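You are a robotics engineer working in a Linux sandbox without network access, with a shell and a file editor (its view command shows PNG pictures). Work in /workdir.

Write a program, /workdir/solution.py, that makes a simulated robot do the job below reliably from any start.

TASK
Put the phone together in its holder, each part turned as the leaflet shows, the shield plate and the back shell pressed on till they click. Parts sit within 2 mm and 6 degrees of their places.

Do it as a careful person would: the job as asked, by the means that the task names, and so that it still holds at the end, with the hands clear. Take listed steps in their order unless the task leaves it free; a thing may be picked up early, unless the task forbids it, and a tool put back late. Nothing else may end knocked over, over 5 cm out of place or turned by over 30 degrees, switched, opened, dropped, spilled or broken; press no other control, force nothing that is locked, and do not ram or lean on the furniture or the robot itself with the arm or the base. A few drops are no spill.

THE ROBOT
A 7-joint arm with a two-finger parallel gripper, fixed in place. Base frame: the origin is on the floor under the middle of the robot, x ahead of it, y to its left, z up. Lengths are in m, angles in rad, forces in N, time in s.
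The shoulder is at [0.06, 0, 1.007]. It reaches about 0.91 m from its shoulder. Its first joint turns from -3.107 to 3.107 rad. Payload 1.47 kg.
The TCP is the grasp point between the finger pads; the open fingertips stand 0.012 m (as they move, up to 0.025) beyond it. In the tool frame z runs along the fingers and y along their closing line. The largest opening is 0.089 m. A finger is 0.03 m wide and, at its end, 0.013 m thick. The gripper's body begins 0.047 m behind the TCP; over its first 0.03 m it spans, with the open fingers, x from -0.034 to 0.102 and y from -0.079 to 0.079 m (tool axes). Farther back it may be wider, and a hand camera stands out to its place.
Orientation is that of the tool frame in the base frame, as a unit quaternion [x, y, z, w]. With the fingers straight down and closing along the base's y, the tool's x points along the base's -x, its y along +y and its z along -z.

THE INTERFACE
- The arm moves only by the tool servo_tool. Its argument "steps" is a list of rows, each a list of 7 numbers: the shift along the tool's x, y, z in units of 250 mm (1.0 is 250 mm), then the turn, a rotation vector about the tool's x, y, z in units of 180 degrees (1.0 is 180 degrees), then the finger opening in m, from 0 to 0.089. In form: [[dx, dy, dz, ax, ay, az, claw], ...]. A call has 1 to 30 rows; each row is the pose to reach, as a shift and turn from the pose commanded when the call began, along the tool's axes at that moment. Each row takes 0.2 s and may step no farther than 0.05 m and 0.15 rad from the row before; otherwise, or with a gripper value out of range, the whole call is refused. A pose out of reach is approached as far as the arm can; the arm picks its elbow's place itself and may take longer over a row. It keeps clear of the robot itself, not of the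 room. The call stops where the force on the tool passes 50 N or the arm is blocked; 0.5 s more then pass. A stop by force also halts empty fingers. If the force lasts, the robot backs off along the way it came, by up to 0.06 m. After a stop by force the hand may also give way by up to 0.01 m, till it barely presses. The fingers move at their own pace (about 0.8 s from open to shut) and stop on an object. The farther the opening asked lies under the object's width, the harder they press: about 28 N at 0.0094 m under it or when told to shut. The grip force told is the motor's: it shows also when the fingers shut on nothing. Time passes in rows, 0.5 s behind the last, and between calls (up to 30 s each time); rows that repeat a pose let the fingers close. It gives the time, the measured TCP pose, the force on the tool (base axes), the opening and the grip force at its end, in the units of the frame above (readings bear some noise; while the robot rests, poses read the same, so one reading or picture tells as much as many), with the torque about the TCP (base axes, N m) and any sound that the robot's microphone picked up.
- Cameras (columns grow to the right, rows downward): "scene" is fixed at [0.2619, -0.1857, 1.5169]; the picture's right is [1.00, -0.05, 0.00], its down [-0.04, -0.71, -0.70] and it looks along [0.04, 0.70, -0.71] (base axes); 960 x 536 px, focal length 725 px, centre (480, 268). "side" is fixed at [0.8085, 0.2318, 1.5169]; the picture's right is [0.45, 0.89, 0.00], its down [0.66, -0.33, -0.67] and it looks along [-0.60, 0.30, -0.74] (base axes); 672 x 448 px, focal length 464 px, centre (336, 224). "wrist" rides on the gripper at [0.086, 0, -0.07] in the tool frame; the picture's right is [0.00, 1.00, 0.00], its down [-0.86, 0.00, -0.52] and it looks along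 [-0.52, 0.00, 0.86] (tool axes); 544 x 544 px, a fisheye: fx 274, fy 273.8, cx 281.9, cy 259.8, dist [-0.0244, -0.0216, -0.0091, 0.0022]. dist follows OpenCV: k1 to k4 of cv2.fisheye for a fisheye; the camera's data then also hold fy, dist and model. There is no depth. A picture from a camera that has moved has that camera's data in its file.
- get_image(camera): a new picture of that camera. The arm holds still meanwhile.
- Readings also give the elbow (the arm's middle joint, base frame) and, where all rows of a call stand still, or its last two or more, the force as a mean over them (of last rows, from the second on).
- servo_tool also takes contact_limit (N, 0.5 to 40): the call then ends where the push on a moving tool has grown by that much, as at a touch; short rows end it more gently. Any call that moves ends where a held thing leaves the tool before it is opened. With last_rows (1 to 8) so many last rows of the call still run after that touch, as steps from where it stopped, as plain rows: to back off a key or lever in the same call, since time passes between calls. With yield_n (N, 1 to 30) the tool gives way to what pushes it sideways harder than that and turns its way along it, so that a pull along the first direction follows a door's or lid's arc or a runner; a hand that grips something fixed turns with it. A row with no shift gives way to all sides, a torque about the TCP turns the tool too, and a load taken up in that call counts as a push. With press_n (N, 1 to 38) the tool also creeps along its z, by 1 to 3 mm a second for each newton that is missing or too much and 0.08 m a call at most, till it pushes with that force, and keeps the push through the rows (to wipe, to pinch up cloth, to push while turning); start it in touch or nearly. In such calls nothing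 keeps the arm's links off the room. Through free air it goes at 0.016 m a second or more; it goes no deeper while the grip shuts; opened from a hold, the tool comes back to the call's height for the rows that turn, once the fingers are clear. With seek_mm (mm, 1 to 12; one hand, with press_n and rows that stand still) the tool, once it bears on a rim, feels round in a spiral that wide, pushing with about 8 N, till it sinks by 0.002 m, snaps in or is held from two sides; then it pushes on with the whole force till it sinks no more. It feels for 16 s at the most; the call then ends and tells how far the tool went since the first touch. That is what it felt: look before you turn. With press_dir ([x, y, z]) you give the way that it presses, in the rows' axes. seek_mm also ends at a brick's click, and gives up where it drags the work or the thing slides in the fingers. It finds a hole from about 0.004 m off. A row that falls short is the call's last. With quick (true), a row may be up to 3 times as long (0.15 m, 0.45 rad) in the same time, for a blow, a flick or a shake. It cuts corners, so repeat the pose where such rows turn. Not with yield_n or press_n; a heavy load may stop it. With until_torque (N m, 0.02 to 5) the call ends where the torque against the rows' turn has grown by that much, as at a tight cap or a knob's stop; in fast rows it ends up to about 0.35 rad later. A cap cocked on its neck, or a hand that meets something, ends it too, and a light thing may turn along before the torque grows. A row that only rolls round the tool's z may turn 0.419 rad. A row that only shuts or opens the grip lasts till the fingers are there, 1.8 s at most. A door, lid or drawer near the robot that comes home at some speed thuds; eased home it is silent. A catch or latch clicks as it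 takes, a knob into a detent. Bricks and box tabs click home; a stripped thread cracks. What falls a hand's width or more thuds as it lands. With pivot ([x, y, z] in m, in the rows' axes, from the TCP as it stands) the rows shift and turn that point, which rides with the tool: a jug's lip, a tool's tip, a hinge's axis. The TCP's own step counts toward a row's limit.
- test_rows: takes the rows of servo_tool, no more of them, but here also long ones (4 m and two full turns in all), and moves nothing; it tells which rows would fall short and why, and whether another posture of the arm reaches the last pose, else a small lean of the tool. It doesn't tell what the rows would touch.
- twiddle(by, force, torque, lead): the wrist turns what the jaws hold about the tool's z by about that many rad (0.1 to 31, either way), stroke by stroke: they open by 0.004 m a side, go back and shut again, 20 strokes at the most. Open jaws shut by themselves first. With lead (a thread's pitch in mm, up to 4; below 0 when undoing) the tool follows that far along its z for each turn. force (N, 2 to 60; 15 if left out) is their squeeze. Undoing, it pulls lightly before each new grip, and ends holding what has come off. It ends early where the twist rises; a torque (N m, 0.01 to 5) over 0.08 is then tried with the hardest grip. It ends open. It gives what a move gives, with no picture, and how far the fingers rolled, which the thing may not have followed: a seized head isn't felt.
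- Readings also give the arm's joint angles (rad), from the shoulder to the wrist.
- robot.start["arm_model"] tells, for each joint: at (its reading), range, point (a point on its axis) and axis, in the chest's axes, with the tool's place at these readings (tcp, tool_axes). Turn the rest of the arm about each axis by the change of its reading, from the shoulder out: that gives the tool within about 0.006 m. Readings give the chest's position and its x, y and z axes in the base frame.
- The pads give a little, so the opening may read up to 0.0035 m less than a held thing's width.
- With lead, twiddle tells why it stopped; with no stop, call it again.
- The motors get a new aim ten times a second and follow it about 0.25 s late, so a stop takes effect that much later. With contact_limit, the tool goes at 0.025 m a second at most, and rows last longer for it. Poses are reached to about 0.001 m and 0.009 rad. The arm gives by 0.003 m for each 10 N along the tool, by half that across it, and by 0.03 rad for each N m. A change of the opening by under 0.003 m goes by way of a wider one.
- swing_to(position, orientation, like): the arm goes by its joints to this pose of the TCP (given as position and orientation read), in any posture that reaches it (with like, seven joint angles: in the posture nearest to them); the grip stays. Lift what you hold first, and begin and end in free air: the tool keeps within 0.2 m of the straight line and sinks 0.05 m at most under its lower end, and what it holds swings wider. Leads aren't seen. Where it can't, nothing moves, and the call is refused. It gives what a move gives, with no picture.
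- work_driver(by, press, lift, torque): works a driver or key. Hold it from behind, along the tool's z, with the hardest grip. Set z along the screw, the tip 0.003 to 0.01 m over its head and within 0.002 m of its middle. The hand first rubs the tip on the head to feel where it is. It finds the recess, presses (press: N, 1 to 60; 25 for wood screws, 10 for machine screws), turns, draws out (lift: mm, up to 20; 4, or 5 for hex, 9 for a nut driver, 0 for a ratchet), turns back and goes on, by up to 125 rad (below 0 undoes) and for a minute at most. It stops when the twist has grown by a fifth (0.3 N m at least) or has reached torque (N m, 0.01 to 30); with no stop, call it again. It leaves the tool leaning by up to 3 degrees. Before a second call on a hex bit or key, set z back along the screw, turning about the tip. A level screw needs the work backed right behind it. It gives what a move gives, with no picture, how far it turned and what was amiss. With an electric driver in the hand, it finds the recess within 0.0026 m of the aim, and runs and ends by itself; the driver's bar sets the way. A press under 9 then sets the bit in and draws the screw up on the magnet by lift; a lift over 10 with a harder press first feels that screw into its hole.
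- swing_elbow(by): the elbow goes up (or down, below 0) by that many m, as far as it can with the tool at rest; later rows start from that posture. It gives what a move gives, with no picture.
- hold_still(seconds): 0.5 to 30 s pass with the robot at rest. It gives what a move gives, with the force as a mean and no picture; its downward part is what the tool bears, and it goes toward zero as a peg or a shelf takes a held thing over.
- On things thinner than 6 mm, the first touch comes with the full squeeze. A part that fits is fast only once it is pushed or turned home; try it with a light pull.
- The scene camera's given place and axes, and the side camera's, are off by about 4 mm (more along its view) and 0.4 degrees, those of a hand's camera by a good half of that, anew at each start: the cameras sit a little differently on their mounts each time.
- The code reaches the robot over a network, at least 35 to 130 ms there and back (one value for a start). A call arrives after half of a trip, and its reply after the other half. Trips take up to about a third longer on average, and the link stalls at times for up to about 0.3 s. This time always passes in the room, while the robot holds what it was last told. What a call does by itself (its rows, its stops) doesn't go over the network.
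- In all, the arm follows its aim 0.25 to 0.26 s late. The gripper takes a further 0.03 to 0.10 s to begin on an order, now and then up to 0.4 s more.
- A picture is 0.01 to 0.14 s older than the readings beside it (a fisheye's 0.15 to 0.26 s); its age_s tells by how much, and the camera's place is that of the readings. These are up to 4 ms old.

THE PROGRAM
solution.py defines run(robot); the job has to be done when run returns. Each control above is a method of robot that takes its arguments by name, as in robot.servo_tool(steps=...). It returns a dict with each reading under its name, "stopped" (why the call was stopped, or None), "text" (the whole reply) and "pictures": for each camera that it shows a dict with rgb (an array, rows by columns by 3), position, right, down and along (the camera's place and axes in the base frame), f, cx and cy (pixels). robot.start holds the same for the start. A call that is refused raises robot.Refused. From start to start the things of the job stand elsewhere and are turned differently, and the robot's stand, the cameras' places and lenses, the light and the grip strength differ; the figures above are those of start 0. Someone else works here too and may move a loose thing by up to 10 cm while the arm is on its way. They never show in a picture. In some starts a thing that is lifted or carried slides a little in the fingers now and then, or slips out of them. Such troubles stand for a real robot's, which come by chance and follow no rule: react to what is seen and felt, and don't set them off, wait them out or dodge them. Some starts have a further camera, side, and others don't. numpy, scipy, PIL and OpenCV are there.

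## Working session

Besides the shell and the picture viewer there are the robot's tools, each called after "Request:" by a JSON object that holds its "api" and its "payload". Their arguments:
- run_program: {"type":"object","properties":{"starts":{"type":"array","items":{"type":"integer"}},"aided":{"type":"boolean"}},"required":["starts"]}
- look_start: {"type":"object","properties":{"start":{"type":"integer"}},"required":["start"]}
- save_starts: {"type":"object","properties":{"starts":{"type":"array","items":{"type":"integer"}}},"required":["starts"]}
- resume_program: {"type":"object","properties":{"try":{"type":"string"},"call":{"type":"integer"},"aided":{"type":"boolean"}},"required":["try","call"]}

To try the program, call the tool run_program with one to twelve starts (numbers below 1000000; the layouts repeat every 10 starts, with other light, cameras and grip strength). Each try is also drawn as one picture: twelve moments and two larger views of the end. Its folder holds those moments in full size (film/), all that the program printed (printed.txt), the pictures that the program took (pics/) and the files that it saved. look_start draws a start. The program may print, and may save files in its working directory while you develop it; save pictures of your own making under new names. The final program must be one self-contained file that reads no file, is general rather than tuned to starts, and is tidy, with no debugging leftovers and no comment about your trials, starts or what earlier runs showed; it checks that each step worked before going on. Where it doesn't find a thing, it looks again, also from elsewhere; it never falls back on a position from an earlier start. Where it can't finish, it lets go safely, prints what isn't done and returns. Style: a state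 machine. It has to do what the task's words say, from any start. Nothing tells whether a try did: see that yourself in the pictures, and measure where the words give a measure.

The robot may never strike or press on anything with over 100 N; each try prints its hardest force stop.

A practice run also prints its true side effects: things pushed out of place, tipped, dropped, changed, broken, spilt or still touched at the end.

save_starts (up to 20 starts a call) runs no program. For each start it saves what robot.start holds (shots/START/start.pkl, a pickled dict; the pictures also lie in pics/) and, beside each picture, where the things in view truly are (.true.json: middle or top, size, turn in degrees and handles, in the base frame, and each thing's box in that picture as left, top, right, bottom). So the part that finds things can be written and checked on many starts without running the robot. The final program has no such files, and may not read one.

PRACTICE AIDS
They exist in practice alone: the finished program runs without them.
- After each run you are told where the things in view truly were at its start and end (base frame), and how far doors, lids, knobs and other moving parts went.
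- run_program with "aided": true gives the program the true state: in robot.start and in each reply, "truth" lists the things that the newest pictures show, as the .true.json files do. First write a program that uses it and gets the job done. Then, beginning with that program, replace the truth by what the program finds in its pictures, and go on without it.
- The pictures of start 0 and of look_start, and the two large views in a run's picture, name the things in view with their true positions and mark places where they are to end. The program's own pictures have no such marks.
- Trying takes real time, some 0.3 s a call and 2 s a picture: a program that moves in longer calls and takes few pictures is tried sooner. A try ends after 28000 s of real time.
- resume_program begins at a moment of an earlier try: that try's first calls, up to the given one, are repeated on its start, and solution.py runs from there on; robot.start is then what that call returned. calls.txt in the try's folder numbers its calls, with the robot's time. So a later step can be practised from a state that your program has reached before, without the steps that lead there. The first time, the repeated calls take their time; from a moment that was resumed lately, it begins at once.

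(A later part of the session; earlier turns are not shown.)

```bash
cd /workdir/dev; cat o1.txt o2.txt; ls
```

```text
logic 1 6 [-246.89   34.69  753.73   -0.32    0.58    1.38] [0.41 0.55 0.36 0.31 0.38 0.37]
logic 7 6 [-250.56   28.65  753.7    -0.09    0.45    5.28] [0.41 0.42 0.31 0.36 0.43 0.43]
dict(hx=16.74,hy=18.95,r=3.97,t=0.68,a0=-14.47,a1=4.00,a2=-16.59,a3=1.82,ah=2.02,b0=-14.41,b1=-3.02,b2=4.95,b3=15.77,c0=0.13,c1=8.92,c2=6.01,c3=14.96,ch=1.73,g0=11.55,g1=14.51,g2=-3.11,g3=5.72,g4=-15.11,g5=-6.28,gh=1.66)
sd {'c1': 0.14, 'c3': 0.13, 'ch': 0.12}
    [-247.02   34.42  754.39    0.14    0.33    2.23]
    [-250.68   28.39  754.35    0.23    0.19    6.18]
port 1 9 [-249.73  -33.1   753.61   -0.13   -0.12    0.1 ] [0.44 0.54 0.45 0.46 0.48 0.4  0.46 0.43 0.47]
port 5 10 [-249.6   -36.3   753.53   -0.3     0.29    5.56] [0.38 0.53 0.23 0.44 0.47 0.39 0.48 0.51 0.38 0.41]
port 7 10 [-249.82  -33.15  753.68    0.17    0.42    0.16] [0.53 0.55 0.4  0.47 0.48 0.4  0.51 0.41 0.35 0.45]
dict(hx=9.98,hy=19.05,r=4.21,t=0.56,a0=2.65,a1=9.59,a2=2.76,a3=11.02,ah=1.50,g0=-8.02,g1=-5.14,g2=-11.90,g3=-2.03,gh=1.48)
sd {}
    [-249.82  -33.23  754.1     0.14   -0.08    0.28]
    [-249.67  -36.45  754.04   -0.09    0.01    5.61]
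    [-249.95  -33.31  754.2     0.2     0.02    0.23]
speaker 1 7 [-165.07  -33.11  753.42   -0.11    0.03   -0.21] [0.33 0.46 0.34 0.26 0.24 0.27 0.32]
speaker 7 8 [-164.1   -31.71  753.59   -0.06   -0.11    4.  ] [0.33 0.38 0.36 0.3  0.43 0.26 0.22 0.37]
dict(hx=9.94,hy=18.94,r=4.00,t=2.23,a0=-6.05,a1=5.90,a2=-14.93,a3=0.91,w=1.29,g0=-7.03,g1=-3.04,g2=12.54,g3=15.51,g4=8.03,g5=10.99)
sd {}
    [-164.9   -33.27  754.11    0.01    0.2     0.02]
    [-163.92  -31.85  754.27    0.07    0.03    4.22]
camera 5 6 [-162.88   10.71  744.57    1.85    0.3     5.86] [0.22 0.3  0.28 0.19 0.29 0.26]
camera 7 8 [-199.66   27.12  744.46   -0.8     0.22    3.33] [0.33 0.39 0.2  0.37 0.22 0.27 0.29 0.39]
dict(hx=12.75,hy=5.67,r=0.82,t=4.49,d=8.42,lr=3.56,lh=5.11,gr=2.30)
sd {}
    [-162.84   10.56  745.08    0.33    0.19    5.9 ]
    [-199.65   27.22  745.05    0.02    0.32    3.38]
motor 1 10 [-207.9   -74.26  744.76   -1.16    0.36   -8.25] [0.32 0.56 0.59 0.39 0.42 0.6  0.49 0.3  0.29 0.32]
motor 5 11 [-210.8   -80.63  744.68   -5.17    1.41   20.75] [0.27 0.51 0.27 1.92 0.81 1.53 0.68 0.41 0.28 0.24 1.54]
motor 7 5 [-244.5   -91.35  744.99   -1.31    9.4    -7.13] [0.47 0.57 0.65 0.43 0.61]
dict(r=4.95,t=3.37,q=3.84,h=3.61)
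sd {}
    [-207.86  -74.19  744.8     0.11    0.05   -5.24]
    [-210.69  -80.32  744.64   -0.18    0.17   23.19]
    [-244.15  -91.34  744.99    0.02    0.05   -2.79]
sim 5 8 [-165.06 -101.01  753.     -0.06   -0.18   -0.05] [0.23 0.26 0.36 0.32 0.23 0.29 0.24 0.27]
sim 7 9 [-205.39  -83.85  744.34   -2.18    0.11  -17.58] [0.31 0.32 0.31 0.31 0.22 0.26 0.26 0.29 0.26]
dict(hx=7.52,hy=13.49,r=2.57,z0=0.51,z1=1.61,w=8.35,n=-12.15,t=2.48,cx=4.43,c0=-5.17,c1=7.25,gx=3.57,g0=-3.15,g1=5.33)
sd {}
    [-165.07 -100.97  753.5    -0.1    -0.08    0.07]
    [-205.38  -83.79  744.82   -1.51   -0.09  -17.56]
cell 1 6 [ 202.15 -125.77  753.75    0.49   -0.07    0.66] [0.57 0.64 0.48 0.66 0.54 0.58]
cell 5 5 [ 204.57 -122.37  753.98    0.16    0.33   -0.07] [0.54 0.58 0.63 0.5  0.6 ]
cell 7 7 [ 204.96 -122.16  753.95    0.51    0.25   -0.01] [0.55 0.6  0.43 0.63 0.73 0.51 0.62]
dict(hx=32.51,hy=25.90,r=1.75,t=3.66,a0=-32.33,a1=-23.96,ay=24.50,b0=10.11,b1=28.55,b2=-20.05,b3=-6.03,c0=11.08,c1=26.73,c2=-19.10,c3=-7.06)
sd {}
    [ 202.26 -125.79  754.15    0.27   -0.18    0.78]
    [ 204.66 -122.36  754.4    -0.09    0.24    0.03]
    [ 205.09 -122.19  754.29    0.19    0.14    0.1 ]
shield 1 11 [210.06 -29.17 753.77  -0.05  -0.06 -10.86] [0.3  0.36 0.29 0.34 0.39 0.19 0.44 0.39 0.4  0.3  0.32]
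shield 5 11 [206.28 -38.92 753.8   -0.1    0.01   3.37] [0.26 0.37 0.22 0.31 0.33 0.16 0.37 0.48 0.41 0.29 0.35]
shield 7 11 [202.21 -34.68 753.9   -0.08  -0.07   6.9 ] [0.29 0.39 0.26 0.33 0.39 0.22 0.42 0.45 0.38 0.26 0.37]
dict(hx=62.13,hy=26.16,r=4.26,t=0.74,nx=-30.39,ny=13.62,s0=-25.99,s1=42.25,sy=25.26,dx=-38.92,dr=5.83)
sd {}
    [210.1  -29.18 754.12  -0.1   -0.02 -10.99]
    [206.37 -38.89 754.05  -0.15   0.11   3.27]
    [202.26 -34.6  754.15  -0.02  -0.03   6.82]
shell 1 6 [204.9   62.05 753.96   0.05   0.37  -0.25] [1.08 0.53 0.52 0.94 0.62 0.66]
shell 5 6 [199.37  62.93 753.59   0.25   0.19  -1.86] [0.98 0.56 0.58 0.99 0.53 0.55]
shell 7 5 [204.85  62.24 753.71   0.55   0.21  -0.41] [1.02 0.57 0.94 0.6  0.63]
dict(hx=65.94,hy=30.01,r=7.93,t=3.45,w0=-58.64,w1=-30.74,w2=13.74,w3=26.41,wr=5.00,wh=3.75,fx=-53.15,fy=9.03,fr=1.87,dx=-39.15,dr=5.90)
sd {}
    [205.13  61.9  754.45  -0.17   0.32   0.  ]
    [199.53  62.67 754.22  -0.14   0.38  -1.52]
    [205.13  61.99 754.31   0.27   0.34   0.  ]
P_camera.pkl
P_cell.pkl
P_logic.pkl
P_motor.pkl
P_port.pkl
P_shell.pkl
P_shield.pkl
P_sim.pkl
P_speaker.pkl
base.py
cal.pkl
cal8.pkl
eng.py
ex1.py
ex2.py
ex3.py
ex4.py
ex5.py
ex6.py
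ex7.py
fitm.py
frameP.pkl
m0.py
o1.txt
o2.txt
s1_geom.py
s2_models.py
s3_vis.py
t1.py
t2.py
t3.py
t4.py
t4b.py
t5.py
t6.py
t7.py
viz.py
```

```bash
cd /workdir/dev; cat s1_geom.py s2_models.py s3_vis.py
```

```text
"""Put the phone together in its holder, in the order of the leaflet.

Lengths are in mm and poses are 4 x 4 matrices in the base frame, unless a name says otherwise.
"""
import cv2
import numpy as np
from scipy.spatial.transform import Rotation

UP = np.array([0.0, 0.0, 1.0])


# ---------------------------------------------------------------------------- poses

def pose(position=(0, 0, 0), rotvec=(0, 0, 0)):
    out = np.eye(4)
    out[:3, :3] = cv2.Rodrigues(np.asarray(rotvec, float))[0]
    out[:3, 3] = position
    return out


def shift(x=0.0, y=0.0, z=0.0):
    return pose((x, y, z))


def turn(axis, degrees):
    return pose(rotvec=np.radians(degrees) * np.eye(3)["xyz".index(axis)])


def inverse(a):
    out = np.eye(4)
    out[:3, :3] = a[:3, :3].T
    out[:3, 3] = -a[:3, :3].T @ a[:3, 3]
    return out


def apply(a, points):
    return np.asarray(points, float) @ a[:3, :3].T + a[:3, 3]


def twist(a):
    """Shift and rotation vector of a pose."""
    return np.concatenate([a[:3, 3], Rotation.from_matrix(a[:3, :3]).as_rotvec()])


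def unit(v):
    return np.asarray(v, float) / max(np.linalg.norm(v), 1e-9)


def heading(a):
    return np.degrees(np.arctan2(a[1, 0], a[0, 0]))


def lean(a):
    """Angle in degrees between a thing's own z and the vertical."""
    return np.degrees(np.arccos(np.clip(a[2, 2], -1, 1)))


def wrap(degrees):
    return (degrees + 180) % 360 - 180


def adjoint(a):
    """Carries a twist from a's own axes into the axes that a is given in."""
    out = np.zeros((6, 6))
    out[:3, :3] = out[3:, 3:] = a[:3, :3]
    out[:3, 3:] = np.cross(a[:3, 3], a[:3, :3].T).T
    return out


# ---------------------------------------------------------------------------- shapes

def rounded(x0, x1, y0, y1, radius=0.0):
    """Counter-clockwise outline of a rectangle with round corners."""
    radius = min(radius, (x1 - x0) / 2 - 0.01, (y1 - y0) / 2 - 0.01)
    arc = np.linspace(0, 90, 5) if radius > 0.3 else np.array([45.0])
    radius = radius if radius > 0.3 else 0.0
    corners = [(x1 - radius, y1 - radius), (x0 + radius, y1 - radius),
               (x0 + radius, y0 + radius), (x1 - radius, y0 + radius)]
    return np.array([(x + radius * np.cos(a), y + radius * np.sin(a))
                     for k, (x, y) in enumerate(corners) for a in np.radians(arc + 90 * k)])


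class Shape:
    """A body made of upright slabs.

    A row is (material, x0, x1, y0, y1, z0, z1, corner radius). A slab without thickness is a
    print on a face, and a "hole" is cut through the slab before it.
    """

    def __init__(self, rows):
        self.rows = rows
        self.starts, self.ends, self.edge_face = [], [], []
        self.normals, self.offsets, self.face_patch, self.patches = [], [], [], []
        slabs = []
        for material, x0, x1, y0, y1, z0, z1, radius in rows:
            outline = rounded(x0, x1, y0, y1, radius)
            if material == "hole":
                slabs[-1][1].append(outline[::-1])
            else:
                slabs.append((material, [outline], z0, z1))
        for slab in slabs:
            self._add_slab(*slab)
        for name in ("starts", "ends", "edge_face", "normals", "offsets", "face_patch"):
            setattr(self, name, np.array(getattr(self, name)))
        self.low, self.high = self.starts.min(0), self.starts.max(0)
        self.size = self.high - self.low
        self.corners = np.array(np.meshgrid(*zip(self.low, self.high))).reshape(3, -1).T

    def _add_slab(self, material, loops, z0, z1):
        def at(loop, z):
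            return np.column_stack([loop, np.full(len(loop), z)])

        self._add_face([at(loop, z1) for loop in loops], UP, (material, "top"))
        if z1 - z0 < 0.05:
            return
        self._add_face([at(loop, z0) for loop in loops], -UP, (material, "bottom"))
        for loop in loops:
            for a, b in zip(loop, np.roll(loop, -1, 0)):
                normal = unit([b[1] - a[1], a[0] - b[0], 0])
                quarter = round(np.degrees(np.arctan2(normal[1], normal[0])) / 90) % 4
                wall = np.array([[*a, z0], [*b, z0], [*b, z1], [*a, z1]])
                self._add_face([wall], normal, (material, quarter))

    def _add_face(self, loops, normal, patch):
        if patch not in self.patches:
            self.patches.append(patch)
        for loop in loops:
            self.starts.extend(loop)
            self.ends.extend(np.roll(loop, -1, 0))
            self.edge_face.extend([len(self.normals)] * len(loop))
        self.normals.append(normal)
        self.offsets.append(normal @ loops[0][0])
        self.face_patch.append(self.patches.index(patch))


def runs(counts):
    """0 .. n-1 for each n of counts, end to end."""
    return np.arange(counts.sum()) - np.repeat(np.cumsum(counts) - counts, counts)


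def rasterise(shape, placed, focal, centre, size):
    """Draws a shape, placed in a pinhole camera's axes: patch number + 1 and 1 / depth per pixel."""
    width, height = size
    normals = shape.normals @ placed[:3, :3].T
    offsets = shape.offsets + normals @ placed[:3, 3]
    keep = offsets[shape.edge_face] < -1e-3
    face = shape.edge_face[keep]
    a, b = (apply(placed, p[keep]) for p in (shape.starts, shape.ends))
    a, b = (focal * p[:, :2] / np.maximum(p[:, 2:], 5.0) + centre for p in (a, b))
    first, last = (np.clip(np.ceil(pick(a[:, 1], b[:, 1])), 0, height).astype(int)
                   for pick in (np.minimum, np.maximum))
    edge = np.repeat(np.arange(len(a)), last - first)
    row = first[edge] + runs(last - first)
    a, b, face = a[edge], b[edge], face[edge]
    column = a[:, 0] + (row - a[:, 1]) * (b[:, 0] - a[:, 0]) / (b[:, 1] - a[:, 1])
    column = np.clip(np.ceil(column), 0, width).astype(np.int64)
    crossings = np.sort((face * height + row) * (width + 1) + column)
    face, pixel = np.divmod(crossings[::2], height * (width + 1))
    row, column = np.divmod(pixel, width + 1)
    length = crossings[1::2] - crossings[::2]
    plane = normals[face] / offsets[face, None] * 2.0 ** 36
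    near = (plane[:, 0] * (column - centre[0]) + plane[:, 1] * (row - centre[1])) / focal + plane[:, 2]
    along = runs(length)
    keys = (np.repeat(near.astype(np.int64) * 256 + shape.face_patch[face] + 1, length)
            + np.repeat((plane[:, 0] / focal).astype(np.int64) * 256, length) * along)
    buffer = np.zeros(width * height, np.int64)
    np.maximum.at(buffer, np.repeat(row * width + column, length) + along, keys)
    buffer = buffer.reshape(height, width)
    return buffer & 255, buffer.astype(np.float32) * np.float32(2.0 ** -44)


# ---------------------------------------------------------------------------- the hand

HAND_CAMERA = shift(85.7, 0, -70) @ turn("y", -31.16) @ turn("z", 90)
LENS_CIRCLE, PALM_EDGE = 1.02, 0.56

def tip_reach(opening):
    return float(np.interp(opening, [0, 10, 20, 40, 60, 75, 89], [24.6, 25.0, 25.1, 24.0, 21.0, 17.1, 12.0]))

def hand_silhouette(opening):
    tip, half = tip_reach(opening), opening / 2
    boxes = []
    for side in (-1, 1):
        boxes += [((-16, side * (half - 0.2), tip - 40), (16, side * (half + 8), tip + 0.6)),
                  ((-16, side * (half + 4), tip - 40), (16, side * (half + 15), tip - 10)),
                  ((-15, side * (half - 1), -50), (15, side * (half + 30), tip - 40))]
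    return boxes

def shape_colours(shape):
    return np.full((len(shape.patches), 3), 100.0)
# ---------------------------------------------------------------------------- pictures

def blur(image, sigma):
    return cv2.GaussianBlur(image, (0, 0), sigma).reshape(image.shape)


class View:
    """A picture and the pose of its camera. The hand camera's mount error is kept in `mount`."""

    def __init__(self, picture, mount=None, opening=None):
        self.data = picture
        self.rgb = np.asarray(picture["rgb"], np.float32)
        axes = np.column_stack([picture[k] for k in ("right", "down", "along")])
        self.told = pose(1000 * np.asarray(picture["position"]), Rotation.from_matrix(axes).as_rotvec())
        self.mount = np.eye(4) if mount is None else mount
        self.clear = np.ones(self.rgb.shape[:2], np.float32)
        if opening is not None:
            self._mask_hand(opening)

    @property
    def camera(self):
        return self.told @ self.mount

    def pixels(self, points):
        """Where points, given in the camera's axes, lie in the picture."""
        data = self.data
        x, y, z = np.moveaxis(points, -1, 0)
        if data.get("model") == "fisheye":
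            radius = np.hypot(x, y) + 1e-9
            angle = np.minimum(np.arctan2(radius, z), 1.4)
            scale = angle * np.polyval([*data["dist"][::-1], 1.0], angle ** 2) / radius
        else:
            scale = 1 / np.maximum(z, 1e-3)
        return np.stack([data["cx"] + data["f"] * scale * x,
                         data["cy"] + data.get("fy", data["f"]) * scale * y], -1).astype(np.float32)

    def sample(self, points, smooth=0.0):
        """Colours at a grid of points in the camera's axes, and whether they can be seen."""
        where = self.pixels(points)
        rgb = blur(self.rgb, smooth) if smooth > 0.3 else self.rgb
        return (cv2.remap(rgb, where, None, cv2.INTER_CUBIC, borderMode=cv2.BORDER_REPLICATE),
                cv2.remap(self.clear, where, None, cv2.INTER_LINEAR) > 0.99)

    def _mask_hand(self, opening):
        rows, columns = np.indices(self.clear.shape)
        rows, columns = (rows - self.data["cy"]) / self.data["f"], (columns - self.data["cx"]) / self.data["f"]
        self.clear[(np.hypot(rows, columns) > LENS_CIRCLE) | (rows > PALM_EDGE)] = 0
        from_tool = inverse(HAND_CAMERA @ self.mount)
        for low, high in hand_silhouette(opening):
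            grid = np.array(np.meshgrid(*np.linspace(low, high, 5).T)).reshape(3, -1).T
            hull = cv2.convexHull(self.pixels(apply(from_tool, grid)))
            cv2.fillConvexPoly(self.clear, np.round(hull).astype(np.int32), 0)


class Window:
    """A piece of a view as a pinhole camera aimed at a thing would see it."""

    FINE = 3

    def __init__(self, view, shape, placed, margin, step=1.0):
        seen = inverse(view.camera) @ placed
        corners = apply(seen, shape.corners)
        z = unit(sum(map(unit, corners)))
        y = unit(np.cross(z, seen[:3, 0] + 0.09 * seen[:3, 1]))
        self.view, self.aim = view, np.eye(4)
        self.aim[:3, :3] = np.column_stack([np.cross(y, z), y, z])
        self.focal = view.data["f"] / step
        corners = corners @ self.aim[:3, :3]
        flat = self.focal * np.clip(corners[:, :2] / np.maximum(corners[:, 2:], 5.0), -1.3, 1.3)
        self.pitch = max(corners[:, 2].mean(), 5.0) / self.focal
        border = margin / self.pitch + 3
        self.centre = np.ceil(border - flat.min(0))
        self.size = np.ceil(flat.max(0) + border + self.centre).astype(int)
        x, y = np.meshgrid(*[(np.arange(n) - c) / self.focal for n, c in zip(self.size, self.centre)])
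        self.rays = np.stack([x, y, np.ones_like(x)], -1).astype(np.float32)
        self.rgb, self.clear = view.sample(self.rays @ self.aim[:3, :3].T, 0.45 * (step - 1))

    @property
    def camera(self):
        return self.view.camera @ self.aim

    def draw(self, shape, placed, fine=FINE):
        return rasterise(shape, inverse(self.camera) @ placed, self.focal * fine,
                         (self.centre + 0.5) * fine - 0.5, self.size * fine)

    def hide(self, shape, placed, others):
        """Leaves out the pixels where other things stand in front of the shape."""
        own = cv2.dilate(self.draw(shape, placed, 1)[1], np.ones((5, 5), np.uint8))
        for other, where in others:
            near = self.draw(other, where, 1)[1]
            front = (own > 0) & (near > own * 1.004)
            self.clear &= cv2.dilate(front.astype(np.uint8), np.ones((3, 3), np.uint8)) == 0


class Match:
    """How a shape at a pose compares with a window; each face's colour is taken from the picture."""

    def __init__(self, window, shape, placed):
        width, height = window.size
        fine, count = window.FINE, len(shape.patches) + 1
        patch, near = window.draw(shape, placed)
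        seen = np.flatnonzero(np.bincount(patch.ravel(), minlength=count) + (np.arange(count) == 0))
        number = np.zeros(count, np.int64)
        number[seen] = np.arange(len(seen))
        cell = np.arange(width * height).reshape(height, width).repeat(fine, 0).repeat(fine, 1)
        cover = np.bincount((cell * len(seen) + number[patch]).ravel(), minlength=width * height * len(seen))
        cover = blur(cover.reshape(height, width, -1).astype(np.float32) / fine ** 2, 0.9)
        image = blur(window.rgb, 0.55)
        clear = cv2.erode(window.clear.astype(np.uint8), np.ones((3, 3), np.uint8)) > 0

        behind = (clear & (cover[..., 0] > 0.97)).astype(np.float32)[..., None]
        backdrop = ((blur(image * behind, 2.0) + 1e-4 * image) / (blur(behind, 2.0) + 1e-4))
        own = clear & (cover[..., 0] < 0.9)
        shares = cover[own][:, 1:]
        rest = (image - backdrop * cover[..., :1])[own]
        usual = shape_colours(shape)[seen[1:] - 1]
        colours = np.linalg.solve(shares.T @ shares + 0.3 * np.eye(len(usual)), shares.T @ rest + 0.3 * usual)
        colours = np.clip(colours, 0, 290).astype(np.float32)
        self.colours = {shape.patches[k - 1]: (c, n) for k, c, n in zip(seen[1:], colours, shares.sum(0))}
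        self.backdrop = np.median(backdrop[behind[..., 0] > 0], 0) if behind.any() else np.full(3, 128.0)
        drawn = cover[..., 1:] @ colours + backdrop * cover[..., :1]

        near = cv2.dilate(near, np.ones((fine, fine), np.uint8))[fine // 2::fine, fine // 2::fine]
        near = cv2.dilate(np.ascontiguousarray(near), np.ones((5, 5), np.uint8))
        used = clear & (near > 0)
        mask = used.astype(np.float32)[..., None]
        norm = blur(mask, 2.5) + 1e-4

        def detail(values):
            return (values - blur(values * mask, 2.5) / norm) * mask

        slopes = []
        for order in ((1, 0), (0, 1)):
            moving = cv2.Sobel(drawn, -1, *order, ksize=1) - cv2.Sobel(backdrop, -1, *order, ksize=1) * cover[..., :1]
            slopes.append(detail(moving / 2)[used])
        error, total = detail(image - drawn), detail(image)
        weight = 1 / (1 + blur((error ** 2).sum(-1), 1.0)[used] / 500)
        point = window.rays[used] / near[used, None]
        x, y, _ = window.rays[used].T
        one, zero = np.ones_like(x), np.zeros_like(x)
        flows = [np.column_stack(d) * (window.focal * near[used, None]) for d in ((one, zero, -x), (zero, one, -y))]
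        flows = [np.hstack([f, np.cross(point, f)]) for f in flows]
        jacobian = -sum(s[:, :, None] * f[:, None, :] for s, f in zip(slopes, flows)).reshape(-1, 6)
        jacobian = jacobian @ adjoint(inverse(window.camera) @ placed)
        weighted = jacobian.T * np.repeat(weight, 3) / 2000
        self.information = weighted @ jacobian
        self.gradient = weighted @ error[used].ravel()
        self.detail, self.unexplained = (np.sqrt((v[used] ** 2).sum(-1) + 25).astype(float) - 5 for v in (total, error))
        self.detail, self.unexplained = (v.sum() * window.pitch ** 2 for v in (self.detail, self.unexplained))
        self.visible = own.sum() / max((cover[..., 0] < 0.9).sum(), 1)
        self.drawn, self.error, self.weight, self.used = drawn, error, weight, used


def refine(shape, placed, views, steps=(2.5, 1.0), prior=None, others=(), rounds=8):
    """Moves a pose till the shape matches the views; returns it with the last matches.

    `prior` is a pose and the spread (mm, rad; in its own axes) that is allowed around it.
    """
    matches = []
    for step in steps:
        windows = [Window(view, shape, placed, 2.0 * step + 1, step) for view in views]
        for window in windows:
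            if others:
                window.hide(shape, placed, others)
        for _ in range(rounds):
            matches = [Match(window, shape, placed) for window in windows]
            damping = np.diag([0.3] * 3 + [30.0] * 3)
            information = sum(m.information for m in matches) + damping
            gradient = sum(m.gradient for m in matches)
            if prior is not None:
                stiffness = 1 / np.square(prior[1])
                information = information + np.diag(stiffness)
                gradient = gradient + stiffness * twist(inverse(placed) @ prior[0])
            change = 1.3 * np.linalg.solve(information, gradient)
            travel = np.abs(apply(pose(change[:3], change[3:]), shape.corners) - shape.corners).max()
            change *= min(1.0, 1.2 * step / max(travel, 1e-6))
            placed = placed @ pose(change[:3], change[3:])
            if travel < 0.04 * step ** 2:
                break
    return placed, matches


def calibrate(shape, placed, views, steps=(4.0, 2.0, 1.0), rounds=5):
    """Finds a level thing's pose and the hand camera's mount error from views all round it."""
    mount = views[0].mount
    for step in steps:
        windows = [Window(view, shape, placed, 2.0 * step + 2, step) for view in views]
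        for _ in range(rounds):
            stiffness = 1 / np.square([50, 50, 50, 1e-4, 1e-4, 1, 3, 3, 3, 0.006, 0.006, 0.006])
            information = np.diag(stiffness)
            gradient = -stiffness * np.concatenate([np.zeros(6), twist(mount)])
            matches = [Match(window, shape, placed) for window in windows]
            for view, match in zip(views, matches):
                chain = np.hstack([np.eye(6), -adjoint(inverse(placed) @ view.camera)])
                information += chain.T @ match.information @ chain
                gradient += chain.T @ match.gradient
            change = 1.2 * np.linalg.solve(information, gradient)
            placed, mount = placed @ pose(change[:3], change[3:6]), mount @ pose(change[6:9], change[9:])
            for view in views:
                view.mount = mount
            if np.abs(change[[0, 1, 2, 6, 7, 8]]).max() < 0.03 * step:
                break
    return placed, mount, matches
```

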